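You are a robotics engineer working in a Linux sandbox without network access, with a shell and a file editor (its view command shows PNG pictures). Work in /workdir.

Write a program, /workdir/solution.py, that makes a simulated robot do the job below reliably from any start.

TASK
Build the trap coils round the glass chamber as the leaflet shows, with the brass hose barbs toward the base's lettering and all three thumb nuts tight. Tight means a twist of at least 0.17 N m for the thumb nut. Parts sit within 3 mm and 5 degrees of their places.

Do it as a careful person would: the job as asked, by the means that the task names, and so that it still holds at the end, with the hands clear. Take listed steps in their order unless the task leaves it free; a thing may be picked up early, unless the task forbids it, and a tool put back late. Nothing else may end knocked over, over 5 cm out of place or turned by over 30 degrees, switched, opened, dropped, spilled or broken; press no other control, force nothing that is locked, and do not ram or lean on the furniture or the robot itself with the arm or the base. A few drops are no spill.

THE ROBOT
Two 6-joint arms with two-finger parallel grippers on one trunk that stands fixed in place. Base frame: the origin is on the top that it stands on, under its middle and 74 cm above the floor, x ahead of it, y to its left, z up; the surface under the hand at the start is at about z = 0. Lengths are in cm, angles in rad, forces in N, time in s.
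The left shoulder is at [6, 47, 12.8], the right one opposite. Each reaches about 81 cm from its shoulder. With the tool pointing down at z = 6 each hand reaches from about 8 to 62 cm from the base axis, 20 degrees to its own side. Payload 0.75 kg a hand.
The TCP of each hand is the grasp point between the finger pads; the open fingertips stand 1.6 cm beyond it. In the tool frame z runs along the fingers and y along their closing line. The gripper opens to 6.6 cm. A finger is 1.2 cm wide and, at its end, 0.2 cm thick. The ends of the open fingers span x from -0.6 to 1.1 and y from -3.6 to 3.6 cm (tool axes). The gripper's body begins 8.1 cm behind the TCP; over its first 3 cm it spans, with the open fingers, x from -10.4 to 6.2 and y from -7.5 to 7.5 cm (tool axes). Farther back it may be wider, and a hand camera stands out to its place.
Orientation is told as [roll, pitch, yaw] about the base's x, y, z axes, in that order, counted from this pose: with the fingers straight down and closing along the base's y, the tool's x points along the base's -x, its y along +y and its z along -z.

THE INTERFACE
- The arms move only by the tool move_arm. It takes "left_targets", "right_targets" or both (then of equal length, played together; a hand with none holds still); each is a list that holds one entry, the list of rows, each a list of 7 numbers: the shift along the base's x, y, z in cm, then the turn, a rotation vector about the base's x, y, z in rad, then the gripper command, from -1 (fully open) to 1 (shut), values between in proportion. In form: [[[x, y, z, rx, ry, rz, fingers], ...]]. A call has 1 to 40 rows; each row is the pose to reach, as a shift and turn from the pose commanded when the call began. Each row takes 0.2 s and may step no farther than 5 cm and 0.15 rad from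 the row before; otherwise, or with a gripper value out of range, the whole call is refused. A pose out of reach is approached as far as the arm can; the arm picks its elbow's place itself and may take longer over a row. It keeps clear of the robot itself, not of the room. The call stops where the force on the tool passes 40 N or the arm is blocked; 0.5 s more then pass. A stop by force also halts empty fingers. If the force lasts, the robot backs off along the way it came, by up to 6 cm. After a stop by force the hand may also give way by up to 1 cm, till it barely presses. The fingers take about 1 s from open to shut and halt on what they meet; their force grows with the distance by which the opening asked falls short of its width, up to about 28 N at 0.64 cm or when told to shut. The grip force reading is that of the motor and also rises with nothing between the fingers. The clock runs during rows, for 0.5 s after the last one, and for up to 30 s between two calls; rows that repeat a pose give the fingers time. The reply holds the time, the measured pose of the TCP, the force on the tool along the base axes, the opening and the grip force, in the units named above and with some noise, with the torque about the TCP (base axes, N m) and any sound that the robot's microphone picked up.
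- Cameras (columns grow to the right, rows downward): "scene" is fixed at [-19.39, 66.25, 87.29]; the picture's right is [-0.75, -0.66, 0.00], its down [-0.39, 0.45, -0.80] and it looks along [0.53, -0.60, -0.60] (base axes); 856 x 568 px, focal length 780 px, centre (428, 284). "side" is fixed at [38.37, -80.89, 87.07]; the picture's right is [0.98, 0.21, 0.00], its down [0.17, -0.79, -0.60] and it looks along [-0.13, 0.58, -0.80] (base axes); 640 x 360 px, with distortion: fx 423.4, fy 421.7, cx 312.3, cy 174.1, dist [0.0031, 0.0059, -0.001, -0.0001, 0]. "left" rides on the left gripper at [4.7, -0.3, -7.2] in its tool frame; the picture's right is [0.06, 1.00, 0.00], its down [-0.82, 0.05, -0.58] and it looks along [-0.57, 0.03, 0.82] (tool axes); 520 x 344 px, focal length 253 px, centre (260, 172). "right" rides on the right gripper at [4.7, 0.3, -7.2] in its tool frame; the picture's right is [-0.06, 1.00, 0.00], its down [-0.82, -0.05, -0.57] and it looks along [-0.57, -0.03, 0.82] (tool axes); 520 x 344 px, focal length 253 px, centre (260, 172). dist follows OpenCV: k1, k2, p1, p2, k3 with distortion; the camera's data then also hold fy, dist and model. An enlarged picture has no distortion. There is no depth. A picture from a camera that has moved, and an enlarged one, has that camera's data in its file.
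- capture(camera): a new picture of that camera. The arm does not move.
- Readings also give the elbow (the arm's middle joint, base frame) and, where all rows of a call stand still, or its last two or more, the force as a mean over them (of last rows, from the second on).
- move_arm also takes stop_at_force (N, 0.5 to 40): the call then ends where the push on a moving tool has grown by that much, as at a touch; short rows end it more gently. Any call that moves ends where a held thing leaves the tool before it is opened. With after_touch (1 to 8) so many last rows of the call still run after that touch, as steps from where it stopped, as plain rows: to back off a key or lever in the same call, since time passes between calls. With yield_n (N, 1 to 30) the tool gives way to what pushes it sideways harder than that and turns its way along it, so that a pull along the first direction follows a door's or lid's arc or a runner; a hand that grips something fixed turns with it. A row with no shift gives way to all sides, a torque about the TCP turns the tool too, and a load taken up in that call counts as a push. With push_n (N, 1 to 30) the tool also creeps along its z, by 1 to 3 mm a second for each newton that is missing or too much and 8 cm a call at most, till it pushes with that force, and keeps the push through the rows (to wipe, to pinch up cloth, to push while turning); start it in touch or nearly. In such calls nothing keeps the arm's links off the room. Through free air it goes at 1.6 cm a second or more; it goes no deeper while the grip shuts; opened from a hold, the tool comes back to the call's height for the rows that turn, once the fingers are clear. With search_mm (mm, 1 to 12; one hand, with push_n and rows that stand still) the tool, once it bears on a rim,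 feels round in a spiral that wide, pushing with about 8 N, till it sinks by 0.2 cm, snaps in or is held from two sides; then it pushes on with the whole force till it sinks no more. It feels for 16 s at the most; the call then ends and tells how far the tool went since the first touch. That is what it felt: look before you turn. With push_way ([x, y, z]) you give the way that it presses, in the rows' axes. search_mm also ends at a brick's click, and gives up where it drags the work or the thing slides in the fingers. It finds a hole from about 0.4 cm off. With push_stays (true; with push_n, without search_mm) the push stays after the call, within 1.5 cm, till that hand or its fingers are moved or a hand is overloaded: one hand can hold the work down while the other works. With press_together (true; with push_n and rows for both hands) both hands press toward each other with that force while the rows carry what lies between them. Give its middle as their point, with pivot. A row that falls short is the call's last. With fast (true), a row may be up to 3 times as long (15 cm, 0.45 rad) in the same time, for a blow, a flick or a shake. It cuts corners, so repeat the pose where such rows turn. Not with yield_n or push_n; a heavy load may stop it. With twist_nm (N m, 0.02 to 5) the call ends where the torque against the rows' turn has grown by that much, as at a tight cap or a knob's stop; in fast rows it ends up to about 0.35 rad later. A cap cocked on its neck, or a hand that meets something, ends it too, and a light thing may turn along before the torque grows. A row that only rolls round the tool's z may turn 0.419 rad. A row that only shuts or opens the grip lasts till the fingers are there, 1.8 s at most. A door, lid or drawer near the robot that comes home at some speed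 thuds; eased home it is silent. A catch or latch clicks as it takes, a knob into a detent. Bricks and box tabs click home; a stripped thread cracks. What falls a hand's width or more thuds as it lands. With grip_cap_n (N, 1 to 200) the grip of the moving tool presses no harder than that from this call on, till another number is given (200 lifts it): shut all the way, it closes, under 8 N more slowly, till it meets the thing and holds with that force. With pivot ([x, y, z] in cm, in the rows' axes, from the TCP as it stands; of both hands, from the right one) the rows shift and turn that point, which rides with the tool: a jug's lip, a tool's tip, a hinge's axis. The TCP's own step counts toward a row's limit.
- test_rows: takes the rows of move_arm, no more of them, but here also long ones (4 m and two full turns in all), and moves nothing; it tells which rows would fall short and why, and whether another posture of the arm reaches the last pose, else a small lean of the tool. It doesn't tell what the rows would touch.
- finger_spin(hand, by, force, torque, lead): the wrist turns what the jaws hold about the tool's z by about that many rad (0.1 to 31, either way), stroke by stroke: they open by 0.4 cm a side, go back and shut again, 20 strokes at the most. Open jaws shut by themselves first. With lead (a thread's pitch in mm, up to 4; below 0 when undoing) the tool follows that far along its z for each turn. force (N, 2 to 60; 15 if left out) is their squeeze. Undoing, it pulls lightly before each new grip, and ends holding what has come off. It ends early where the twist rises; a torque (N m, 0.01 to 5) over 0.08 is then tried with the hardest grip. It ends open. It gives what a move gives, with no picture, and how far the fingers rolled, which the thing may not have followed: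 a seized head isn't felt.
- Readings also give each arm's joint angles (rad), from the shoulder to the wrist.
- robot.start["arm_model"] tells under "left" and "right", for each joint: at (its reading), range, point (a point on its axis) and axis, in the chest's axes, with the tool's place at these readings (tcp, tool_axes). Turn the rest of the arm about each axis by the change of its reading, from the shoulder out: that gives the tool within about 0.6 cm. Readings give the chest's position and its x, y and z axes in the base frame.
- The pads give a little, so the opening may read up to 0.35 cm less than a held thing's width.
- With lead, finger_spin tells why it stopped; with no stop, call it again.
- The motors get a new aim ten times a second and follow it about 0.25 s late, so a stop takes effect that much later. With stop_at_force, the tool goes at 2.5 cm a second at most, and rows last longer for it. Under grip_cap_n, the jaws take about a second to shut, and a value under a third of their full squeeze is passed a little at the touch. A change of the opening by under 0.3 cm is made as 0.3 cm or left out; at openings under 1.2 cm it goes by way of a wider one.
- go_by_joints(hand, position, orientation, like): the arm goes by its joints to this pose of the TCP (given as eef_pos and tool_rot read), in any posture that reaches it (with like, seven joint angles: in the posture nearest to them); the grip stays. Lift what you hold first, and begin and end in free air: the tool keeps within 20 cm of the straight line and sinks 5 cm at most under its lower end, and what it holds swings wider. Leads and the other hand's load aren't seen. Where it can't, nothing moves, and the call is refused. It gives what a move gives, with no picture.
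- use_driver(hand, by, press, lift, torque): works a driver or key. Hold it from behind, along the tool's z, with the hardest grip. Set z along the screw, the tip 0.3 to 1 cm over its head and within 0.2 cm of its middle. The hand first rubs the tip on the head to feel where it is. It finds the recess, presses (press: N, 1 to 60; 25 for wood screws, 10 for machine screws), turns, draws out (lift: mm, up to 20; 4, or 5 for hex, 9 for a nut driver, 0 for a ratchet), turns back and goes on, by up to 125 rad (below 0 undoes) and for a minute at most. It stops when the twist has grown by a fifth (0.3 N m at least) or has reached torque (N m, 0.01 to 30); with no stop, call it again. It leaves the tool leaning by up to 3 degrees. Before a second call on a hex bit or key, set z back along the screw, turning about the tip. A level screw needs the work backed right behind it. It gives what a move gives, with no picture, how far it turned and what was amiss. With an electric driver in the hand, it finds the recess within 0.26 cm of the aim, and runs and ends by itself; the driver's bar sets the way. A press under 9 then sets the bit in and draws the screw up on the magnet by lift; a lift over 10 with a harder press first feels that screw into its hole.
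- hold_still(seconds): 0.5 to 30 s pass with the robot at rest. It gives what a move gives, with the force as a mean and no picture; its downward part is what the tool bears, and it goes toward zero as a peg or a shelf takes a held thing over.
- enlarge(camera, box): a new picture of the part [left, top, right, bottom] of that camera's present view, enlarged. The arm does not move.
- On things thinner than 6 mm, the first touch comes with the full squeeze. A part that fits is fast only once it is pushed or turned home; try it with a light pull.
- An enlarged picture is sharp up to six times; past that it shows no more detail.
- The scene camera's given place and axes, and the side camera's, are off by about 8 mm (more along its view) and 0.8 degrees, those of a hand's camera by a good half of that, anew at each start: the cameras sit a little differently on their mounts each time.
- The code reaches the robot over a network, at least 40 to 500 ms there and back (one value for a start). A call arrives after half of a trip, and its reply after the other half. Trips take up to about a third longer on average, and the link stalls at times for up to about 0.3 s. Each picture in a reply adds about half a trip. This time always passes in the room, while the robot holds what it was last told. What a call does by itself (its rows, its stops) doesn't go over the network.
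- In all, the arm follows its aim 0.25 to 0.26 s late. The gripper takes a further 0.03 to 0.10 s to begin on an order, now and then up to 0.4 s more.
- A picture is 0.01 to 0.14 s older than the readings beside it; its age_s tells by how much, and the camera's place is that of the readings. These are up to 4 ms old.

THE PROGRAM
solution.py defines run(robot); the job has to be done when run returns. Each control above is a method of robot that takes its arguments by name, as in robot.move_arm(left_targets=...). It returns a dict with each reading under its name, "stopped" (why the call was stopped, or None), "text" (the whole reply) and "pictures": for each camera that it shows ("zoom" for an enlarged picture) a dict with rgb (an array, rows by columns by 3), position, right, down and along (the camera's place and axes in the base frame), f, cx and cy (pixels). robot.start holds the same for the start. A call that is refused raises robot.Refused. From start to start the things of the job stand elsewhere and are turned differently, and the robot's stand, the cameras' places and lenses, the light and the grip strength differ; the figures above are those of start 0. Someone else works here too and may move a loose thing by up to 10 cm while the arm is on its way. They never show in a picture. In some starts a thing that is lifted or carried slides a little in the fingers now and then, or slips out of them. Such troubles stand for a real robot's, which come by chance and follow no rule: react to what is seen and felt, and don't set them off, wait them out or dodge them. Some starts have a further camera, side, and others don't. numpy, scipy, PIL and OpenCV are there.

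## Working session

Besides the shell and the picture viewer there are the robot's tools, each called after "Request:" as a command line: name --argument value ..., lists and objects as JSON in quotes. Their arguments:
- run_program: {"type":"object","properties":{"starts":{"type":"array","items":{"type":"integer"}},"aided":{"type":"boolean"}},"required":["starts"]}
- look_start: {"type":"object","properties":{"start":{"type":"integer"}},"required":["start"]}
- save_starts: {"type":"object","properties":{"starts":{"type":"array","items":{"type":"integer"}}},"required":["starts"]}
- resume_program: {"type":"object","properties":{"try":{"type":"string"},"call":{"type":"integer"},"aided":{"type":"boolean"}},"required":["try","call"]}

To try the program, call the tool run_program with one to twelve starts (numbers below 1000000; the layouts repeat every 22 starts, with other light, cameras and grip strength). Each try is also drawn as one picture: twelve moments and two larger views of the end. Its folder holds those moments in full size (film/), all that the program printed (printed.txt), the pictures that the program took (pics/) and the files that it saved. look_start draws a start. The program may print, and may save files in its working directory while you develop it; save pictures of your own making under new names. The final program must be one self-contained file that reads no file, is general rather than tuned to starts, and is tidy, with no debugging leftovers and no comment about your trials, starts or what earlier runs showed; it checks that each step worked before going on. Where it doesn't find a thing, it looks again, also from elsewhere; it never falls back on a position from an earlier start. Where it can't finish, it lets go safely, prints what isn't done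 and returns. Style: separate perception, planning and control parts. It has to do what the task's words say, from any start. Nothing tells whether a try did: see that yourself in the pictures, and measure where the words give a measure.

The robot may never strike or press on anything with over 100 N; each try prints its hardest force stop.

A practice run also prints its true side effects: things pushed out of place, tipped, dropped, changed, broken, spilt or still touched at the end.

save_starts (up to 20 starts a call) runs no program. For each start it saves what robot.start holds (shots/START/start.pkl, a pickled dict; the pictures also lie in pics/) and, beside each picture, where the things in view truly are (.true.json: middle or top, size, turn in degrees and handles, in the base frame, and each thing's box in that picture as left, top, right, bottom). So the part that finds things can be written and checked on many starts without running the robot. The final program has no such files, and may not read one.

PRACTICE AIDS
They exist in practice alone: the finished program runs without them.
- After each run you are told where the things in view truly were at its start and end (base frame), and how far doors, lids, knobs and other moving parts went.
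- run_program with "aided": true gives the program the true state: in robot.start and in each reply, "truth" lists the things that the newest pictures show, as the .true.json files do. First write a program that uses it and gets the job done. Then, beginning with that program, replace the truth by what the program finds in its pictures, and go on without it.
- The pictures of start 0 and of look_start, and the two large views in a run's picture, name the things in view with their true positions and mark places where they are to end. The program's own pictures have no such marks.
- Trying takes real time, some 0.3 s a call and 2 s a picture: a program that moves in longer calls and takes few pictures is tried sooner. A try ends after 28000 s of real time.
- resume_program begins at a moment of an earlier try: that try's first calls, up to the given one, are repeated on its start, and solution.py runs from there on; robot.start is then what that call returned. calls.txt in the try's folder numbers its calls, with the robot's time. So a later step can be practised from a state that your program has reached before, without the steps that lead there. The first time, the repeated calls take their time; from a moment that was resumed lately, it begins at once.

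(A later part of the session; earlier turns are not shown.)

```bash
cd /workdir && cat src/b2_shapes.py src/c_calib.py
```

```text
# The kit's measures. Each part's frame has its origin in the middle of its underside; on the base
# and the rings x points to a rod or an ear, and the lettering and the hose barbs lie toward -x.
BASE_HALF, BASE_TOP, SOCKET_TOP = 7.0, 1.0, 1.97
ROD_RADIUS, ROD_TOP = 0.29, 11.87
RODS = np.array([5.2 * heading(k * 120 * DEG) for k in range(3)])
RING_INNER, RING_OUTER, EAR_RADIUS, BARB_ASIDE = 2.2, 4.1, 0.85, 0.9
BARBS, BESIDE_BARBS = (np.array([(x, y, 0.55) for x in (-4.6, -4.9, -5.2, -5.5) for y in ys])
                       for ys in ((-BARB_ASIDE, BARB_ASIDE), (-2.0, 0.0, 2.0)))


def base_shape():
    shape, a = Shape(), BASE_HALF - 0.02
    corners = [(a, a), (-a, a), (-a, -a), (a, -a)]
    for here, there in zip(corners, corners[1:] + corners[:1]):
        shape.line((*here, BASE_TOP), (*there, BASE_TOP), 30)
        shape.circle(*np.sign(here) * 6.1, BASE_TOP + 0.05, 0.43, 8, 0.3)
    shape.box((-a, -a, 0), (a, a, BASE_TOP))
    for x, y, _ in RODS:
        shape.barrel((x, y, BASE_TOP), (x, y, ROD_TOP - 0.2), ROD_RADIUS - 0.01, 20)
        shape.circle(x, y, ROD_TOP, 0.2, 8)
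        shape.tube(x, y, BASE_TOP, ROD_TOP - 0.12, 0, ROD_RADIUS - 0.01)
    for radius in (1.29, 1.7):
        shape.circle(0, 0, SOCKET_TOP, radius, 24, 0.7)
    shape.tube(0, 0, BASE_TOP, SOCKET_TOP, 1.29, 1.7)
    return shape


def ring_shape(height, barbs):
    shape = Shape()
    for z, weight in ((height, 1.0), (0.0, 0.5)):
        shape.circle(0, 0, z, RING_INNER, 36, weight)
        for k, (x, y, _) in enumerate(RODS):
            ear = k * 120 * DEG
            shape.circle(0, 0, z, RING_OUTER, 20, weight, (ear + 0.11, ear + 120 * DEG - 0.11))
            shape.circle(x, y, z, EAR_RADIUS, 16, weight, (ear - 2.5, ear + 2.5))
    shape.tube(0, 0, 0, height, RING_INNER, RING_OUTER)
    for k, (x, y, _) in enumerate(RODS):
        shape.circle(x, y, height - 0.12, 0.34, 10)
        shape.barrel((x, y, 0), (x, y, height), EAR_RADIUS, 4, 0.6)
        shape.tube(x, y, 0, height, 0.46, EAR_RADIUS)
        shape.tube(x, y, 0, height - 0.12, 0.34, EAR_RADIUS)
        shape.box((4.0, -0.4, 0), (4.6, 0.4, height), k * 120 * DEG)
    for y in (-BARB_ASIDE, BARB_ASIDE) if barbs else ():
        shape.barrel((-4.7, y, 0.5), (-5.8, y, 0.5), 0.28, 4, 0.5)
        shape.box((-5.9, y - 0.25, 0.25), (-4.0, y + 0.25, 0.75))
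    return shape


def spacer_shape():
    shape = Shape()
    for end, bore in ((0, 0.12), (3.6, 3.48)):
        shape.circle(0, 0, end, 0.7, 24)
        shape.circle(0, 0, bore, 0.34, 16)
    shape.barrel((0, 0, 0), (0, 0, 3.6), 0.7, 18)
    shape.tube(0, 0, 0, 3.6, 0.46, 0.7)
    shape.tube(0, 0, 0.12, 3.48, 0.34, 0.7)
    return shape


def nut_shape():
    """A knurled disc on a narrow boss."""
    shape = Shape(knurl=0.32)
    shape.circle(0, 0, 1.3, 1.208, 48)
    shape.circle(0, 0, 0.4, 1.208, 48, 0.7)
    shape.circle(0, 0, 1.3, 0.325, 20)
    shape.circle(0, 0, 0, 0.69, 24, fine=True)
    shape.circle(0, 0, 0, 0.42, 20, fine=True)
    shape.barrel((0, 0, 0.4), (0, 0, 1.3), 1.24, 5)
    shape.tube(0, 0, 0.4, 1.3, 0.325, 1.208)
    shape.tube(0, 0, 0, 0.5, 0.42, 0.69)
    return shape


def glass_shape():
    shape = Shape()
    shape.circle(0, 0, 7.0, 0.8, 20, fine=True)
    shape.circle(0, 0, 6.8, 1.0, 20)
    shape.barrel((0, 0, 1.2), (0, 0, 6.8), 1.0, 20, 0.7)
    shape.circle(0, 0, 1.2, 1.0, 24, fine=True)
    shape.circle(0, 0, 1.2, 1.245, 24)
    shape.circle(0, 0, 0, 1.245, 24, 0.7)
    shape.barrel((0, 0, 0), (0, 0, 1.2), 1.245, 6)
    shape.tube(0, 0, 0, 1.2, 0, 1.245)
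    shape.tube(0, 0, 1.2, 6.8, 0, 1.0)
    return shape


def finger_shape(opening):
    """Both fingers, in the tool's frame."""
    shape = Shape()
    wedge = [(-0.25, 0.85, 0.2, 1.6), (-1.0, 2.0, 2.45, -4.0)]          # x from, x to, thickness, z
    carriage = [(-1.0, 2.0, 4.0, -3.9), (-1.6, 2.2, 4.0, -8.0)]
    for side, sections in itertools.product((-1, 1), (wedge, carriage)):
        shape.hull([(x, side * (opening / 2 + y), z) for x0, x1, thick, z in sections
                    for x in (x0, x1) for y in (0, thick)])
    return shape


class Kind:
    """A sort of part. Its symmetry tells in how many turns about its axis it looks the same."""

    def __init__(self, name, shape, height, radius, symmetry, taper=0.0):
        self.name, self.shape, self.height, self.radius = name, shape, height, radius
        self.ring = symmetry <= 3
        self.turns = [upright(0, 0, 0, 2 * np.pi * k / symmetry) for k in range(symmetry)]
        self.middle = height / 2 * UP
        self.tilts = (0.0, 90 * DEG + taper, 180 * DEG)         # upright, on its side, upside down

    def heights(self, T):
        """The lowest and the highest level that the part reaches at this pose."""
        levels = apply(T, self.shape.points)[:, 2]
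        return levels.min(), levels.max()

    def resting(self, quarters):
        """The part on the table over the origin, tipped over by so many quarter turns."""
        T = pose(rot_y(self.tilts[quarters])) @ pose(p=-self.middle)
        return shifted(T, -self.heights(T)[0] * UP)


BASE = base_shape()
PLATE = Kind("cooling plate", ring_shape(1.0, barbs=True), 1.0, 6.05, 1)
COIL = Kind("coil", ring_shape(1.8, barbs=False), 1.8, 6.05, 3)
GLASS = Kind("glass chamber", glass_shape(), 7.0, 1.25, 24, taper=2.5 * DEG)
SPACER = Kind("spacer", spacer_shape(), 3.6, 0.7, 24)
NUT = Kind("thumb nut", nut_shape(), 1.3, 1.25, 24)
LEAST_SUPPORT = 0.5                         # share of a shape's edges that have to be seen to trust a fit


class Calibration:
    """The errors of an arm's joint readings, of its camera's mount and of its stand, worked out
    from sights of the kit's base, whose frame is the one that everything is told in."""

    PRIOR = np.r_[[0.4 * DEG] * 3, [2.5 * DEG] * 3, [0.45 * DEG] * 3, [0.45] * 3,
                  0.5 * DEG, 0.5 * DEG, 2.0 * DEG, 2.0, 2.0, 0.3]

    def __init__(self, arm, start, stand):
        self.arm, self.given_stand = arm, stand
        self.given_mount = inverse(arm.read_pose(start)) @ View.camera_of(start["pictures"][arm.side])
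        self.values, self.covariance = np.zeros(18), np.diag(self.PRIOR ** 2)
        self.sights = []

    @property
    def offsets(self):
        return self.values[:6]

    @property
    def mount(self):
        return nudged(self.given_mount, self.values[6:12])

    @property
    def stand(self):
        return nudged(np.eye(4), self.values[12:]) @ self.given_stand

    def read_joints(self, picture):
        return self.arm.joints(View.camera_of(picture) @ inverse(self.given_mount), strict=False)

    def camera(self, read):
        return self.stand @ self.arm.tool(read + self.offsets) @ self.mount

    def slopes(self, read):
        """How the base, as the camera sees it, moves with each of the values."""
        kept, seen, columns = self.values, inverse(self.camera(read)), []
        for step in np.eye(18) * 1e-5:
            self.values = kept + step
            columns.append(difference(seen, inverse(self.camera(read))) / 1e-5)
        self.values = kept
        return np.array(columns).T

    def doubt(self, read):
        """Covariance of the base's pose, as the camera should see it."""
        slopes = self.slopes(read)
        return slopes @ self.covariance @ slopes.T + spread(0.15 * DEG, 0.06)

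    def add(self, read, seen, covariance):
        """Takes in one more sight: the base's pose in the camera's frame at these readings."""
        self.sights.append((read, seen, np.linalg.inv(covariance + spread(0.05 * DEG, 0.02))))
        for _ in range(3 if len(self.sights) < 8 else 1):
            information = np.diag(self.PRIOR ** -2.0)
            pull = -information @ self.values
            for read, seen, stiffness in self.sights:
                slopes, gap = self.slopes(read), difference(inverse(self.camera(read)), seen)
                weighted = stiffness / (1 + gap @ stiffness @ gap / 30) @ slopes
                information = information + slopes.T @ weighted
                pull = pull + weighted.T @ gap
            self.covariance = np.linalg.inv(information)
            self.values = self.values + self.covariance @ pull
```

```bash
cd /workdir && cat src/d_table.py
```

```text
# ======================================================================================
# PERCEPTION: the mat and what stands on it
# ======================================================================================
class Mat:
    """Where a view shows the bare green mat, and where something blue or brass."""

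    def __init__(self, view):
        logs = np.log(cv2.GaussianBlur(view.rgb.astype(np.float32), (0, 0), 0.7) + 6)
        chroma = logs[..., ::2] - logs[..., 1:2]                    # red and blue against green
        green = np.all(chroma < -0.1, axis=2)
        for _ in range(3):
            usual = np.median(chroma[green], axis=0) if green.sum() > 200 else np.float32([-0.25, -0.33])
            green = np.all(np.abs(chroma - usual) < 0.1, axis=2)
        red, blue = np.moveaxis(chroma - usual, 2, 0)
        self.view = view
        self.bare = ((red > -0.2) & (red < 0.125) & (np.abs(blue) < 0.16)).astype(np.float32)
        self.blue = (blue > 0.55).astype(np.float32)
        self.brass = ((red > 0.22) & (blue < 0.0)).astype(np.float32)
        self.inland = cv2.distanceTransform(self.bare.astype(np.uint8), cv2.DIST_L2, 3)

    def at(self, layer, points):
        """A layer's values where these points show; 0 for points out of view."""
        pixels = self.view.project(points)
        values, shown = np.zeros(pixels.shape[:-1], np.float32), self.view.contains(pixels)
        values[shown] = map_coordinates(layer, pixels[shown].T[::-1], order=1)
        return values

    def free(self, points, margin):
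        """Which points have bare mat behind them and for so many cm all round."""
        distance = np.linalg.norm(points - self.view.camera[:3, 3], axis=-1)
        return self.at(self.inland, points) > 1 + margin * self.view.f / distance


def level_grid(low, high, cell):
    """Points (rows along x, columns along y) on the table's top."""
    xs, ys = (np.arange(a, b, cell) for a, b in zip(low, high))
    return np.dstack([*np.meshgrid(xs, ys, indexing="ij"), np.zeros((len(xs), len(ys)))])


def square_places(view, keep=4):
    """Poses at which a square of the base's size lies on the mat, in a view told in the robot's frame."""
    cell = 0.5
    grid = level_grid((0, -75), (85, 75), cell) + BASE_TOP / 2 * UP
    mat = Mat(view)
    seen = mat.at(1 - 2 * mat.bare, grid)
    offsets = level_grid((-13, -13), (13.1, 13.1), cell)
    yaws, scores = np.arange(0, 90, 6) * DEG, []
    for yaw in yaws:
        out = np.abs(offsets @ rot_z(yaw)).max(axis=2) - BASE_HALF
        inside, border = (out < -0.3) & (out > -3), (out > 0.7) & (out < 2.2)
        scores.append(cv2.filter2D(seen, -1, inside / inside.sum() - border / border.sum(), borderType=cv2.BORDER_CONSTANT))
    scores = np.array(scores)
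    return [upright(*grid[index][:2], 0, yaws[scores[:, index[0], index[1]].argmax()])
            for index in peaks(scores.max(axis=0), 10, keep)]


def find_base(view):
    """The base's pose in the robot's frame, or None. Its rods tell which side is the lettered one."""
    prior = spread([0.02, 0.02, 0.1], 1.0)
    fits = [fit_shape(BASE, [view], T @ upright(0, 0, 0, k * 90 * DEG), prior, 0.9) for T in square_places(view) for k in range(4)]
    best = max(fits, key=lambda fit: fit.support * (fit.count > 240))
    if best.support < 0.65 or best.count <= 240:
        return None
    return upright(*view.on_level(view.project(best.T[:3, 3]), 0)[:2], 0, yaw_of(best.T))


class Part:
    def __init__(self, kind, T, support=1.0):
        self.kind, self.T, self.support = kind, T, support

    @property
    def quarters(self):
        return quarters_of(self.T)

    @property
    def middle(self):
        return apply(self.T, self.kind.middle)

    @property
    def radius(self):
        """How far it reaches over the table from its middle."""
        return max(self.kind.radius, self.kind.height / 2 if self.quarters == 1 else 0)

    def like_poses(self):
        """The poses in which it would look the same; a spacer is alike at both ends."""
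        poses = [self.T @ turn for turn in self.kind.turns]
        if self.kind is SPACER and self.quarters:
            poses += [T @ pose(rot_x(np.pi), 2 * SPACER.middle) for T in poses]
        return poses


def quarters_of(T):
    """By how many quarter turns a part at this pose is tipped over."""
    return round(tilt_of(T) / (90 * DEG))


def lean_of(kind, T):
    """How far a part at this pose is from resting flat."""
    return abs(tilt_of(T) - kind.tilts[quarters_of(T)])


def on_table(kind, T, flat_within=6 * DEG):
    """The pose T, brought down onto the table, and set flat there unless the part leans on something."""
    flat, R = kind.tilts[quarters_of(T)], T[:3, :3]
    if lean_of(kind, T) < flat_within:
        R = rot_between(R[:, 2], np.cos(flat) * UP + np.sin(flat) * unit(R[:, 2] * [1, 1, 0])) @ R
    T = pose(R, apply(T, kind.middle) - R @ kind.middle)
    return shifted(T, -kind.heights(T)[0] * UP)


def turned_like(T, other):
    """The pose T of a round part, turned about its own axis to match the other pose."""
    return pose(rot_between(other[:3, 2], T[:3, 2]) @ other[:3, :3], T[:3, 3])


def fit_resting(kind, views, start, reach, leaning=False):
    """Fits a part that rests on the table, about at the pose start."""
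    tilt, height = (0.15, 0.25) if leaning or lean_of(kind, start) > DEG else (0.004, 0.08)
    yaw = 0.15 if quarters_of(start) == 1 else 0.08 if kind.ring else 0.001
    own_axes = np.kron(np.eye(2), start[:3, :3])
    return fit_shape(kind.shape, views, start, own_axes.T @ spread([tilt, tilt, yaw], [1.0, 1.0, height]) @ own_axes, reach)


def fit_flat_or_leaning(kind, views, start, reach):
    """Fits a part flat on the table or, where that is clearly better, leaning on something."""
    flat = fit_resting(kind, views, on_table(kind, start, 45 * DEG), reach)
    leans = lean_of(kind, start) > DEG
    if flat.support > 0.7 and not leans:
        return flat
    leaning = fit_resting(kind, views, start if leans else flat.T, 1.5 * reach, leaning=True)
    return leaning if merit(kind, leaning) > merit(kind, flat) + (0.03 if leans else 0.1) else flat


def credit(kind, fit):
    """A fit's support, with an allowance for a tipped glass chamber, whose polished foot mirrors the mat."""
    return fit.support + 0.15 * (kind is GLASS and quarters_of(fit.T) == 1)


def merit(kind, fit):
    """A fit's credit, less what speaks against it if the part hovers over the table or sinks into it."""
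    return credit(kind, fit) - 0.5 * max(abs(kind.heights(fit.T)[0]) - 0.1, 0)


def find_near(kind, view, T, reach):
    """The best fit of a part that rests on the table within reach (cm) of the pose T."""
    level = apply(T, kind.middle)[2]
    places = [view.on_level(view.project(apply(slid, kind.middle)), level) for slid in slide_shape(kind.shape, view, T, reach)]
    starts = [T] + [shifted(T, place - apply(T, kind.middle)) for place in places]
    return max((fit_resting(kind, [view], start, 0.5) for start in starts), key=lambda fit: fit.support)


def other_way_up(views, fit):
    """A better fit of a nut that lies flat, with its boss at the other side; or None. It takes a close view."""
    flip = pose(rot_y(np.pi), 1.7 * UP)                             # about the middle of the disc
    other = fit_resting(NUT, views, on_table(NUT, fit.T @ flip), 0.3, leaning=True)
    boss_up = 0.05 if quarters_of(other.T) == 2 else -0.05          # the boss's edges are the fainter ones
    return other if merit(NUT, other) + boss_up > merit(NUT, fit) else None


def best_fit(shape, views, starts, prior, reaches):
    fits = (fit_shape(shape, views, start, prior, reach) for start in starts for reach in reaches)
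    return max(fits, key=lambda fit: fit.support)


def fit_held(kind, views, T, tool):
    """Fits a part in the fingers, where it may have slid down, swung or turned from the pose T."""
    prior = spread([0.06, 0.06, 0.06 if kind.ring else 0.001], 0.3)
    pads = tool @ upright(0, 0, 1.0)
    swings = [pads @ pose(exp_rot(np.array(turn) * DEG)) @ inverse(pads)
              for turn in ((0, 0, 0), (0, -3, 0), (0, 3, 0), (-2, 0, 0), (2, 0, 0))]
    turns = [upright(0, 0, 0, angle * DEG) for angle in (-4, 4, -8, 8) if kind.ring]
    starts = [swing @ T for swing in swings] + [T @ turn for turn in turns]
    starts += [shifted(T, -drop * UP) for drop in (0.3, 0.6, 0.9)]
    best = best_fit(kind.shape, views, starts, prior, (0.12, 0.35))
    starts = [swing @ shifted(best.T, -drop * UP) for swing in swings for drop in (0, 0.3)]
    return max(best, best_fit(kind.shape, views, starts, prior, (0.15,)), key=lambda fit: fit.support)


def fit_stacked(kind, views, T, lifts):
    """Fits a part that is on the rods or in the socket, about so far above the pose T."""
    prior = spread([0.03, 0.03, 0.01 if kind.ring else 0.001], [0.08, 0.08, 0.5])
    return best_fit(kind.shape, views, [shifted(T, lift * UP) for lift in lifts], prior, (0.12, 0.3))


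def sight_base(views, doubt, stacked=()):
    """Fits the base, and the parts stacked on it, given the covariance of where the camera should see it."""
    origin, shape = np.eye(4), copy.deepcopy(BASE)
    for part in stacked:
        shape.include(part.kind.shape, part.T[:3, 3])
    reach = min(3 * np.sqrt(np.diag(doubt))[3:].max() + 0.2, 7.0)
    starts = [origin] + (slide_shape(shape, views[0], origin, reach) if reach > 0.5 else [])
    starts += [fit_shape(shape, views, start, 4 * doubt, 2.0, mean=origin).T for start in starts if reach > 2]
    return max((fit_shape(shape, views, start, 4 * doubt, min(reach, 1.0), mean=origin) for start in starts),
               key=lambda fit: fit.support)


def barb_evidence(mats, T):
    """For a cooling plate's three like poses, how much speaks for the hose barbs being on that side."""
    barbs, flanks = (np.array([apply(T @ turn, points) for turn in COIL.turns]) for points in (BARBS, BESIDE_BARBS))
    return sum((2 * mat.at(mat.brass - mat.bare, barbs).mean(axis=1) + mat.at(mat.bare - 2 * mat.brass, flanks).mean(axis=1))
               for mat in mats)


class Survey:
    """Carves away all space through which some view sees the mat; what is left may be solid."""

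    REACH, CELL, CEILING = 56.0, 0.2, 29

    def __init__(self, views):
        self.mats = [Mat(view) for view in views]

    def heights(self):
        """A grid of 1 cm and the height that things have at most at each of its points."""
        grid = level_grid((-90, -90), (90, 90), 1.0)
        heights = np.full(grid.shape[:2], float(self.CEILING))
        for level in (0, 1, 2, 3, 4.5, 6, 8, 10, 12, 14, 17, 20, 23, 26):
            for mat in self.mats:
                unknown = heights > level
                heights[unknown] = np.where(mat.free(grid[unknown] + level * UP, 0.4), level, heights[unknown])
        return grid, heights

    def solid(self, grid, level):
        """From 1, where no view sees the mat through a point at this level, to 0."""
        return 1 - np.clip(sum(mat.at(mat.bare, grid + level * UP) for mat in self.mats) / 2.5, 0, 1)

    def best_views(self, kind, T, count=4):
        """The views that show most of a part at this pose, and from nearest."""
        outlines = [Outline(kind.shape, T, mat.view) for mat in self.mats]
        worth = [len(o.points) ** 2 * o.scale * self.amid_mat(mat, kind, T) for o, mat in zip(outlines, self.mats)]
        return [self.mats[k].view for k in np.argsort(worth)[::-1][:count] if worth[k] > 0]

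    @staticmethod
    def amid_mat(mat, kind, T):
        around = apply(T, [[(kind.radius + 0.8) * heading(a) for a in np.arange(12) * 30 * DEG]])
        return float(mat.at(mat.bare, around).mean())

    def parts(self, maybe_fallen=(), was_bare=None):
        """All loose parts that can be made out, the surest first.

        Those of some kinds may have fallen over, at points for which was_bare tells that nothing stood there.
        """
        grid = level_grid((-self.REACH,) * 2, (self.REACH,) * 2, self.CELL)
        low = self.solid(grid, 0.5)
        low[np.abs(grid).max(axis=2) < BASE_HALF + 0.1] = 0
        rings = self.rings(grid, low)
        self.erase(rings, grid, low)
        small = self.standing_parts(grid, low)
        self.erase([part for part in small if part.support > 0.7 and part.kind is not NUT], grid, low)
        for kind in maybe_fallen:
            small += self.fallen_parts(kind, grid, low * was_bare(grid.reshape(-1, 3)).reshape(low.shape))
        return sorted(rings + without_doubles(small), key=lambda part: -part.support)

    @staticmethod
    def erase(parts, grid, low):
        for part in parts:
            near = np.linalg.norm(grid - part.middle, axis=2) < part.radius + 3
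            low[near] *= part.kind.shape.distance(apply(inverse(part.T), grid[near] + 0.5 * UP)) > 0.15

    def share(self, image, inner, outer):
        """For each cell, the image's mean over a ring of these radii round it."""
        radius = np.linalg.norm(level_grid((-6, -6), (6.1, 6.1), self.CELL), axis=2)
        kernel = ((radius >= inner) & (radius <= outer)).astype(np.float32)
        return cv2.filter2D(image.astype(np.float32), -1, kernel / kernel.sum())

    def rings(self, grid, low):
        score = self.share(low, 2.4, 3.9) - 0.4 * self.share(low, 0, 1.8) - 0.8 * self.share(low, 4.4, 5.4)
        found = []
        for index in peaks(score, 20, 8):
            if score[index] < 0.3:
                break
            turns = [upright(*grid[index][:2], 0, yaw) for yaw in np.arange(0, 360, 4) * DEG]
            ears = self.solid(np.array([apply(T, np.vstack([RODS, 1.1 * RODS])) for T in turns]), 0.6).mean(axis=1)
            wall = np.array([apply(T, [[3.15, 0, 0.9]]) for T in turns])
            kind = PLATE if sorted(mat.at(mat.blue, wall).mean() for mat in self.mats)[-2] > 0.4 else COIL
            start = turns[gaussian_filter1d(ears, 1.5, mode="wrap").argmax()]
            fit = self.fit_ring(kind, start)
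            if kind is PLATE:
                fit = self.fit_ring(kind, on_table(kind, fit.T) @ COIL.turns[barb_evidence(self.mats, fit.T).argmax()])
            found.append(Part(kind, on_table(kind, fit.T), fit.support))
        return [part for part in found if part.support > LEAST_SUPPORT]

    def fit_ring(self, kind, start):
        return fit_flat_or_leaning(kind, self.best_views(kind, start), start, 0.8)

    def standing_parts(self, grid, low):
        high, found = self.solid(grid, 2.8), []
        slim = np.minimum(self.share(low, 0, 0.6), self.share(high, 0, 0.6)) - self.share(low, 1.1, 1.8)
        wide = self.share(low, 0, 1.1) - self.share(low, 1.6, 2.2)
        for score, kinds in ((slim, [SPACER, GLASS]), (wide, [NUT, GLASS])):
            for index in peaks(score, 6, 16):
                for kind in kinds if score[index] > 0.25 else ():
                    start = upright(*grid[index][:2])
                    fit = fit_resting(kind, self.best_views(kind, start), start, 0.7)
                    found.append(Part(kind, upright(*fit.T[:2, 3]), merit(kind, fit)))
        return without_doubles(found)

    def fallen_parts(self, kind, grid, low):
        """Parts that lie on their side, upside down or leaning."""
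        found = []
        for starts in self.fallen_nut_starts(grid, low) if kind is NUT else self.lying_starts(kind, grid, low):
            views = self.best_views(kind, starts[0])
            fit = max((fit_resting(kind, views, start, 0.8, leaning=True) for start in starts), key=lambda fit: merit(kind, fit))
            found.append(Part(kind, level_across(on_table(kind, fit.T)), merit(kind, fit) - 0.05))
        return found

    def lying_starts(self, kind, grid, low):
        """For each bar of about the part's length, the poses in which the part might lie there."""
        offsets, yaws, scores = level_grid((-6, -6), (6.1, 6.1), self.CELL), np.arange(0, 180, 15) * DEG, []
        for yaw in yaws:
            out = np.max(np.abs(offsets @ rot_z(yaw))[..., :2] - (kind.height / 2, kind.radius), axis=2)
            inside, border = out < -0.3, (out > 0.4) & (out < 1.2)
            scores.append(cv2.filter2D(low, -1, inside / inside.sum() - border / border.sum()))
        scores = np.array(scores)
        for index in peaks(scores.max(axis=0), 10, 10):
            column = scores[:, index[0], index[1]]
            if column.max() > (0.65 if kind is GLASS else 0.3):
                ends = [(0, 0)] if kind is SPACER else itertools.product((0, np.pi), (0, -0.6))
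                yield [upright(*grid[index][:2], 0, yaws[column.argmax()] + turn) @ upright(along, 0) @ kind.resting(1) for turn, along in ends]

    def fallen_nut_starts(self, grid, low):
        """For each small patch of brass, the poses in which a nut might rest there."""
        score = self.share(low, 0, 0.8) - self.share(low, 2.0, 2.8)
        rests = [upright(0, 0, 0, yaw) @ NUT.resting(1) for yaw in np.arange(0, 360, 30) * DEG] + [NUT.resting(0), NUT.resting(2)]
        for index in peaks(score, 8, 12):
            if score[index] > 0.25 and sorted(float(mat.at(mat.brass, grid[index][None] + UP)[0]) for mat in self.mats)[-3] > 0.5:
                yield [shifted(rest, grid[index]) for rest in rests]


def level_across(T):
    """The pose T of a round part, turned about its own axis so that its y is level."""
    R = rot_z(np.arctan2(T[1, 2], T[0, 2])) @ rot_y(tilt_of(T))
    return pose(R, T[:3, 3])


def without_doubles(parts):
    """Of parts that claim the same place the surest; the glass goes first, as its foot is like a nut."""
    chosen = []
    for part in sorted(parts, key=lambda part: -part.support - 0.2 * (part.kind is GLASS)):
        spine = apply(part.T, np.outer(np.linspace(0, part.kind.height, 8), UP))
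        if part.support > LEAST_SUPPORT and all(other.kind.shape.distance(apply(inverse(other.T), spine)).min() > 0.5 for other in chosen):
            chosen.append(part)
    return chosen
```

```bash
cd /workdir && cat src/e_plan.py
```

```text
# ======================================================================================
# PLANNING
# ======================================================================================
class Seat:
    """A place in the stack. The part enters at the height entry and is let go so far above T."""

    def __init__(self, name, kind, T, entry=ROD_TOP, let_go=0.05):
        self.name, self.kind, self.T, self.entry, self.let_go = name, kind, T, entry, let_go

    def is_filled_by(self, fit):
        """Whether a fitted part sits here. Slim parts' heights show less well; a nut counts from its thread's start."""
        shift = fit.T[:3, 3] - self.T[:3, 3]
        return (fit.support > LEAST_SUPPORT and np.hypot(*shift[:2]) < 0.25 and tilt_of(fit.T) < 4 * DEG
                and -0.25 < shift[2] < {NUT: 0.9, SPACER: 0.7, GLASS: 0.45}.get(self.kind, 0.25))


def leaflet_steps():
    def on_rods(kind, height, **more):
        return [Seat(f"{kind.name} {k + 1}", kind, upright(x, y, height), **more) for k, (x, y, _) in enumerate(RODS)]

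    return [Seat("lower cooling plate", PLATE, upright(0, 0, 1.0), let_go=0.95),     # the fingers stay above the socket
            Seat("lower coil", COIL, upright(0, 0, 2.0), let_go=0.15),
            Seat("glass chamber", GLASS, upright(0, 0, 1.0), entry=SOCKET_TOP),
            *on_rods(SPACER, 3.8),
            Seat("upper coil", COIL, upright(0, 0, 7.4), let_go=0.15),
            Seat("upper cooling plate", PLATE, upright(0, 0, 9.2)),
            *on_rods(NUT, 10.2, let_go=0.5)]                                         # there the thread begins


class Grip:
    """A way to hold a part: the tool's pose in the part's frame, and what speaks against it."""

    def __init__(self, T, cost):
        self.T, self.cost = T, cost


def ring_grips(sectors, tip):
    """One finger inside the ring's wall and one outside, between two ears."""
    for sector, aside, side, lean in itertools.product(sectors, (0, -12, 12, -20, 20, -28, 28), (-90, 90), (0, -12, 12, -24, 24)):
        R = rot_z((sector + aside + side) * DEG) @ rot_y(lean * DEG) @ DOWNWARD
        tips = (RING_INNER + RING_OUTER) / 2 * heading((sector + aside) * DEG) + (tip + 0.3 * abs(lean) * DEG) * UP
        yield Grip(pose(R, tips - R @ (0.25, 0, 1.6)), (lean / 22) ** 2 + (aside / 45) ** 2)


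def round_grips(tips, leans, middle=0.2):
    """The part between the pads, with the fingertips at one of these heights."""
    for (rank, tip), lean in itertools.product(enumerate(tips), leans):
        R = rot_y(lean * DEG) @ DOWNWARD
        yield Grip(pose(R, (tip + 0.6 + 0.3 * abs(lean) * DEG) * UP - R @ (middle, 0, 1.0)), (lean / 26) ** 2 + 0.4 * rank)


def fallen_grips(quarters, along, depth, leans):
    """Grips on a part that is tipped over: so far along its axis, the fingers so much deeper than that."""
    for lean in leans:
        R, up = rot_y((lean - 90 * quarters) * DEG) @ DOWNWARD, np.array([np.sin(lean * DEG), 0, -np.cos(lean * DEG)])
        on_pads = np.array([0.3 - 0.55 * np.clip(lean / 20, -1, 1), 0, 1.6]) + depth * up
        yield Grip(pose(R, along * UP - R @ on_pads), (lean / 50) ** 2)


class Handling:
    """How a kind is taken: its grips, its width in them, the openings before and after, the squeeze.

    A fallen part is moved with a grip from above. A grip that leans far lets the hand swing it a
    quarter turn nearer to upright.
    """

    def __init__(self, grips, width, opening, release, force=200, fallen=()):
        self.width, self.opening, self.release, self.force = width, opening, release, force
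        self.grips, self.swings = {0: sorted(grips, key=lambda grip: grip.cost)}, {}
        for quarters, (along, depth) in enumerate(fallen, 1):
            self.grips[quarters] = list(fallen_grips(quarters, along, depth, (0, 15, -15, 30)))
            self.swings[quarters] = list(fallen_grips(quarters, along, depth, (40,)))


HANDLING = {
    PLATE: Handling(ring_grips((60, -60), 0.2), 1.9, 3.4, 2.7),
    COIL: Handling(ring_grips((60,), 0.4), 1.9, 3.4, 2.7),
    GLASS: Handling(round_grips((5.3,), (0, -10, 10, -20)), 2.0, 3.6, 2.8, force=12, fallen=[(5.3, 0.7)]),
    SPACER: Handling(round_grips((1.8, 2.4), (0, -12, 12, -24, 24, -35)), 1.3, 3.0, 2.4, fallen=[(2.3, 0.6)]),
    NUT: Handling(round_grips((0.3,), (0, -10, 10, -20, 20)), 2.4, 3.8, 3.3, fallen=[(0.95, 0.65), (0.85, 0.35)]),
}


def block_points(near, far, spacing):
    """Points on the near end and the sides of a block between two rectangles (x0, x1, y0, y1, z)."""
    points = []
    for k, (x0, x1, y0, y1, z) in enumerate(np.linspace(near, far, int((near[4] - far[4]) / spacing / 2) + 2)):
        xs, ys = (np.linspace(a, b, int((b - a) / spacing) + 2) for a, b in ((x0, x1), (y0, y1)))
        points += [(x, y, z) for x in xs for y in ys if k == 0 or x in (x0, x1) or y in (y0, y1)]
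    return points


def hand_points(opening, camera, spacing):
    """Points on the outside of the gripper, its camera and the wrist, in the tool's frame."""
    half, (x, y, z) = opening / 2, camera
    finger = np.array(block_points((-0.25, 0.85, half, half + 0.2, 1.6), (-1, 2, half, half + 2.45, -4), 0.7 * spacing)
                      + block_points((-1, 2, half, half + 4, -3.9), (-1.6, 2.2, half, half + 4, -7.8), 1.5 * spacing))
    body = (block_points((-3.3, 1.7, -7.5, 7.5, -7.86), (-3.3, 1.7, -7.5, 7.5, -11), spacing)
            + block_points((-10.4, -3.3, -3.5, 3.5, -8.5), (-10.4, -3.3, -3.5, 3.5, -14), 1.3 * spacing)
            + block_points((1.7, 5.6, -0.6, 0.6, -7.6), (1.7, 6.2, -0.6, 0.6, -11), spacing)
            + block_points((x - 0.6, x + 0.7, y - 0.7, y + 0.7, z + 0.5), (x - 0.6, x + 1.4, y - 0.8, y + 0.8, z - 1.5), spacing)
            + block_points((-5, 6.2, -5, 5, -11), (-4, 4, -4, 4, -24), 2.5))
    return np.vstack([finger, finger * [1, -1, 1], body])


class Room:
    """Tells how far points are from the known things, and from whatever else the survey left solid."""

    FAR = 4.0

    def __init__(self, survey, loose, placed):
        self.loose, self.placed = loose, placed
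        self.grid, heights = survey.heights()
        heights[(np.abs(self.grid).max(axis=2) < BASE_HALF + 2.5) & (heights < 21)] = 0
        explained = np.abs(self.grid).max(axis=2) < BASE_HALF + 5
        for part in loose:
            apart, top = np.linalg.norm(self.grid - part.middle * [1, 1, 0], axis=2) - part.radius, part.kind.heights(part.T)[1]
            heights[(apart < 1.5 + 0.7 * top) & (heights < top + 6)] = 0
            explained |= apart < 3.5 + top
        patches = cv2.connectedComponents((heights > 0).astype(np.uint8))[1]
        heights[~np.isin(patches, patches[~explained])] = 0         # what the known things hid from view
        solid = np.arange(survey.CEILING + 10) + 0.5 < heights[..., None]
        self.field = np.where(solid, 0.5 - distance_transform_edt(solid), distance_transform_edt(~solid) - 0.5)

    def to_known(self, points, without=None):
        gaps = np.minimum(points[:, 2] + 0.2, self.FAR)             # the fingertips may come close to the mat
        things = [(part.kind.shape, part.T, part.kind.radius + part.kind.height / 2, part.kind.height / 2)
                  for part in self.loose + self.placed if part is not without]
        for shape, T, radius, middle in things + [(BASE, np.eye(4), 11.5, 5.0)]:
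            near = np.sum((points - apply(T, middle * UP)) ** 2, axis=1) < (radius + self.FAR) ** 2
            if near.any():
                gaps[near] = np.minimum(gaps[near], shape.distance(apply(inverse(T), points[near])))
        return gaps

    def is_bare(self, points):
        """Whether these points of the table are free of things other than the kit's parts."""
        return self.to_unknown(points + 0.5 * UP) > 0.3

    def to_unknown(self, points):
        return map_coordinates(self.field, (points - self.grid[0, 0] - 0.5 * UP).T, order=1, mode="nearest")


class Plan:
    """A part is taken at the pose start with a grip, and let go at the pose end."""

    def __init__(self, part, grip, start, end, cost):
        self.part, self.grip, self.start, self.end, self.cost = part, grip, start, end, cost


def cheapest(plans):
    return min(filter(None, plans), key=lambda plan: plan.cost, default=None)


class Planner:
    """Chooses grips, ways and viewpoints for one arm. Without a room it keeps above everything."""

    LOOK_FROM = 7.0                         # a part is looked at from so far above its grip
    HIGH = 33.0                             # nothing on the table reaches up to the TCP at this height

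    def __init__(self, calibration, room, clear_of_itself):
        self.calibration, self.room, self.clear_of_itself = calibration, room, clear_of_itself
        self.arm = calibration.arm.standing(calibration.stand)
        self.shoulder = apply(self.arm.stand, self.arm.shoulder) * [1, 1, 0]

    def outside(self, opening, spacing=0.7):
        return hand_points(opening, self.calibration.mount[:3, 3], spacing)

    # ---- grips
    def crowding(self, T, points, without=None):
        """A cost for how near the hand at T comes to other things; infinite if it would touch."""
        placed = apply(T, points)
        wanted = np.interp(-points[:, 2], (-1.6, 0, 8), (0.25, 0.6, 0.9))
        known = np.min(self.room.to_known(placed, without) / wanted)
        unknown = np.min(self.room.to_unknown(placed))
        if known < 0.1 or unknown < -3:
            return np.inf
        return 3 * max(1 - known, 0) ** 2 + 0.15 * max(2 - known, 0) + 0.2 * max(2 - unknown, 0) ** 2

    def awkwardness(self, T, rise):
        """A cost for the arm's posture at T and so far above it; infinite if out of reach."""
        cost = 0.0
        for height in (0, rise):
            q = self.arm.joints(shifted(T, height * UP))
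            if q is None or abs(q[5]) > 2.75:
                return np.inf
            cost += 0.02 * abs(q[5]) + 1.5 * max(0.55 - q[2], 0) + 0.3 * max(abs(q[3]) - 0.4, 0)
        return cost + 3 * abs(T[2, 1])

    def best_pose(self, poses, grip, rise, points, without):
        best, lowest = None, np.inf
        for T in poses:
            cost = self.awkwardness(T @ grip.T, rise)
            if cost < lowest:
                cost += self.crowding(T @ grip.T, points, without)
            if cost < lowest and self.spares_the_robot(T @ grip.T):
                best, lowest = T, cost
        return best, lowest

    def spares_the_robot(self, T):
        """Whether the hand can come straight down to T, and a little nearer, without meeting the arm's foot."""
        inward = self.shoulder - T[:3, 3] * [1, 1, 0]
        way_down = (shifted(T, 0.4 * unit(inward) + height * UP) for height in (18, 11, 7, 3, 0))
        return np.linalg.norm(inward) > 24 or self.clear_of_itself([self.arm.joints(step, strict=False) for step in way_down])

    def transfer(self, part, grips, ends, rise):
        """The best plan to bring the part to one of the poses ends, coming down by rise; or None."""
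        handling, best = HANDLING[part.kind], None
        opened, released = self.outside(handling.opening), self.outside(handling.release)
        for grip in grips:
            if best and grip.cost > best.cost:
                break
            start, taking = self.best_pose(part.like_poses(), grip, self.LOOK_FROM, opened, part)
            end, leaving = self.best_pose(ends if taking < np.inf else [], grip, rise, released, part)
            if grip.cost + taking + leaving < (best.cost if best else np.inf):
                best = Plan(part, grip, start, end, grip.cost + taking + leaving)
        return best

    def to_seat(self, part, seat):
        end = shifted(seat.T, seat.let_go * UP)
        ends = [end @ turn for turn in part.kind.turns]
        return self.transfer(part, HANDLING[part.kind].grips[0], ends, seat.entry + 1.5 - end[2, 3])

    def to_easy_spot(self, part, other):
        """A plan to set the part down, lying as it does, where the other planner's arm takes it easily."""
        return self.transfer(part, HANDLING[part.kind].grips[part.quarters], self.easy_spots(part, part.quarters, other), 3.0)

    def toward_upright(self, part):
        """A plan to set a fallen part down a quarter turn nearer to upright."""
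        return self.transfer(part, HANDLING[part.kind].swings[part.quarters], self.easy_spots(part, part.quarters - 1, self), 3.0)

    def easy_spots(self, part, quarters, other):
        """Poses for setting the part down on bare mat, within easy reach of this arm and the other."""
        grid, kind = self.room.grid, part.kind
        points = grid.reshape(-1, 3)
        strain = sum(np.maximum(np.abs(np.linalg.norm(points - planner.shoulder, axis=1) - 39) - 11, 0) for planner in (self, other))
        gaps = np.minimum(self.room.to_unknown(points + 0.5 * UP), np.abs(points).max(axis=1) - BASE_HALF - 1)
        for neighbour in self.room.loose:
            if neighbour is not part:
                gaps = np.minimum(gaps, np.linalg.norm(points - neighbour.middle, axis=1) - neighbour.radius)
        gaps -= part.radius
        worth = np.where((gaps > 1.2) & (strain < 14), np.minimum(gaps, 8) - 0.35 * strain, -99).reshape(grid.shape[:2])
        places = [index for index in peaks(worth, 4, 14 if part.quarters else 4) if worth[index] > max(worth.max() - 5, -99)]
        spots = [upright(*grid[index][:2], 0, yaw) @ kind.resting(quarters) for index in places for yaw in np.arange(0, 360, 30) * DEG]
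        if quarters == 1:                           # it has to lie the right way round for the swing that follows
            opened = other.outside(HANDLING[kind].opening, 1.5)
            spots = [T for T in spots if other.best_pose([T], HANDLING[kind].swings[1][0], self.LOOK_FROM, opened, part)[1] < 1.2]
        return spots

    def put_away(self, part, held, other):
        """A pose on the mat for a part that is held at this pose in the tool's frame; or None."""
        points = self.outside(HANDLING[part.kind].release)
        return self.best_pose(self.easy_spots(part, part.quarters, other), Grip(inverse(held), 0), 3.0, points, part)[0]

    def over_nut(self, T, roll, middle):
        """The upright tool round a nut at T, with the wrist at this roll and the nut at x = middle."""
        over = pose(DOWNWARD, T[:3, 3] + 1.9 * UP)
        return over @ upright(0, 0, 0, roll - self.arm.joints(over, strict=False)[5]) @ upright(-middle, 0)

    def distance_to(self, part):
        return np.linalg.norm(part.middle - self.shoulder)

    # ---- ways
    def drawn_in(self, T, radius=np.inf):
        """Joint angles for T, or for the nearest pose toward the shoulder that is within reach and radius."""
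        outward = T[:3, 3] * [1, 1, 0] - self.shoulder
        distance = np.linalg.norm(outward)
        way = 1.0 if distance < 30 else -1.0
        for change in min(radius - distance, 0) + way * np.arange(0, 30, 1.0):
            q = self.arm.joints(shifted(T, change * unit(outward)), margin=0.03)
            if q is not None:
                return q
        return None

    def ascent(self, q, lowest, radius, points):
        """Waypoints from q straight up till the lowest of the points is at that height, then inward."""
        T, path = self.arm.tool(q), [q]
        rise = max(lowest - apply(T, points)[:, 2].min(), 0)
        steps = [self.drawn_in(shifted(T, height * UP)) for height in np.linspace(0, rise, int(rise / 2) + 2)[1:]] if rise else []
        for step in steps + ([self.drawn_in(shifted(T, rise * UP), radius)] if radius < np.inf else []):
            if step is not None:
                path.append(np.r_[step[:5], path[-1][5] + wrap(step[5] - path[-1][5])])
        return path

    def route(self, start, goal, points, without=None):
        """Joint waypoints from start to goal that keep the points (tool frame) best clear of everything."""
        best, lowest = None, np.inf
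        for level, radius in itertools.product((9.5, 14.5, 21, 30.5) if self.room else (30.5,), (np.inf, 46, 38, 30)):
            corners = self.ascent(start, level, radius, points) + self.ascent(goal, level, radius, points)[::-1]
            path = [q for a, b in zip(corners, corners[1:]) for q in np.linspace(a, b, int(np.abs(b - a).max() / 0.08) + 2)[1:]]
            tools = np.array([self.arm.tool(q) for q in [start] + path])
            steps = np.linalg.norm(np.diff(tools[:, :3, 3], axis=0), axis=1)
            cost = 0.02 * steps.sum()
            if self.room and cost < lowest:
                swept = np.concatenate([apply(T, points) for T in tools[1:]])
                known, unknown = (gaps.reshape(len(path), -1).min(axis=1)
                                  for gaps in (self.room.to_known(swept, without), self.room.to_unknown(swept)))
                cost += (steps + 0.3) @ (np.maximum(2.5 - known, 0) ** 2 + 0.3 * np.maximum(3 - unknown, 0) ** 2)
            if cost < lowest:
                best, lowest = path, cost
        return best

    def resting(self):
        return self.arm.joints(self.arm.stand @ pose(DOWNWARD, self.arm.shoulder * [1, 1, 0] + (24, 0, self.HIGH)))

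    # ---- viewpoints
    def over(self, kind, T):
        """A pose from which the camera looks down on a part at the pose T, a little from the arm's side."""
        top = np.r_[apply(T, kind.middle)[:2], kind.heights(T)[1]]
        R = rot_z(np.arctan2(*(top - self.shoulder)[1::-1])) @ DOWNWARD
        distance = max(16, ROD_TOP + 12 - top[2]) if np.abs(top[:2]).max() < BASE_HALF + 8 else 17
        return pose(R, top + distance * (UP + 0.27 * R[:, 0]) - R @ self.calibration.mount[:3, 3])

    def sweep(self, twist=0.0):
        """High poses from which the camera sees all of the table that the arm works on."""
        inward = -np.sign(self.arm.shoulder[1])
        for radius, waist, lean, roll in ((30, 5, 0, 0), (18, 0, 6, 0), (18, 65, 6, 0), (30, 80, 0, 0), (28, 65, -6, 150),
                                          (38, 45, 0, 90), (30, 45, 0, 0), (44, 72, -9, 0), (44, 55, -14, 0), (38, 62, 0, -90),
                                          (44, 30, -9, 0), (44, 0, -9, 0), (38, -12, 0, 90), (36, 15, 0, -90)):
            waist = inward * (waist * DEG + twist)
            R = rot_z(waist) @ rot_y(lean * DEG) @ rot_z(inward * roll * DEG) @ DOWNWARD
            T = pose(R, self.arm.shoulder * [1, 1, 0] + radius * heading(waist) + self.HIGH * UP)
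            q = self.arm.joints(self.arm.stand @ T)
            if q is not None:
                yield q

    def base_viewpoints(self):
        """Joint angles from which the camera has the base in the free part of its picture, and its distances."""
        found, points, free_view = [], self.outside(6.6, 2.0), unit([-0.36, 0, 0.93])
        for slant, side, distance, spin in itertools.product((8, 22, 38, 50), range(0, 360, 45), (25, 33, 44, 52), range(0, 360, 45)):
            back, R = rot_z(side * DEG) @ rot_y(slant * DEG) @ UP, rot_z(spin * DEG) @ DOWNWARD
            R = rot_between(R @ free_view, -back) @ R
            T = pose(R, 3 * UP + distance * back - R @ self.calibration.mount[:3, 3])
            q = self.arm.joints(T)
            if q is not None and R[2, 2] < -0.72:
                placed = apply(T, points)
                if placed[:, 2].min() > 30 or self.room and placed[:, 2].min() > 15 and self.room.to_unknown(placed).min() > 4:
                    found.append((q, distance))
        return found

    def most_telling(self, viewpoints, q):
        """Of these viewpoints, the index of the one that would teach the calibration most."""
        gains = []
        for there, distance in viewpoints:
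            slopes, noise = self.calibration.slopes(there), spread(0.004 * DEG * distance, 0.0014 * distance)
            gain = np.linalg.slogdet(np.eye(6) + np.linalg.solve(noise, slopes @ self.calibration.covariance @ slopes.T))[1]
            gains.append(gain - 0.25 * np.abs(there - q).max())
        return int(np.argmax(gains))
```

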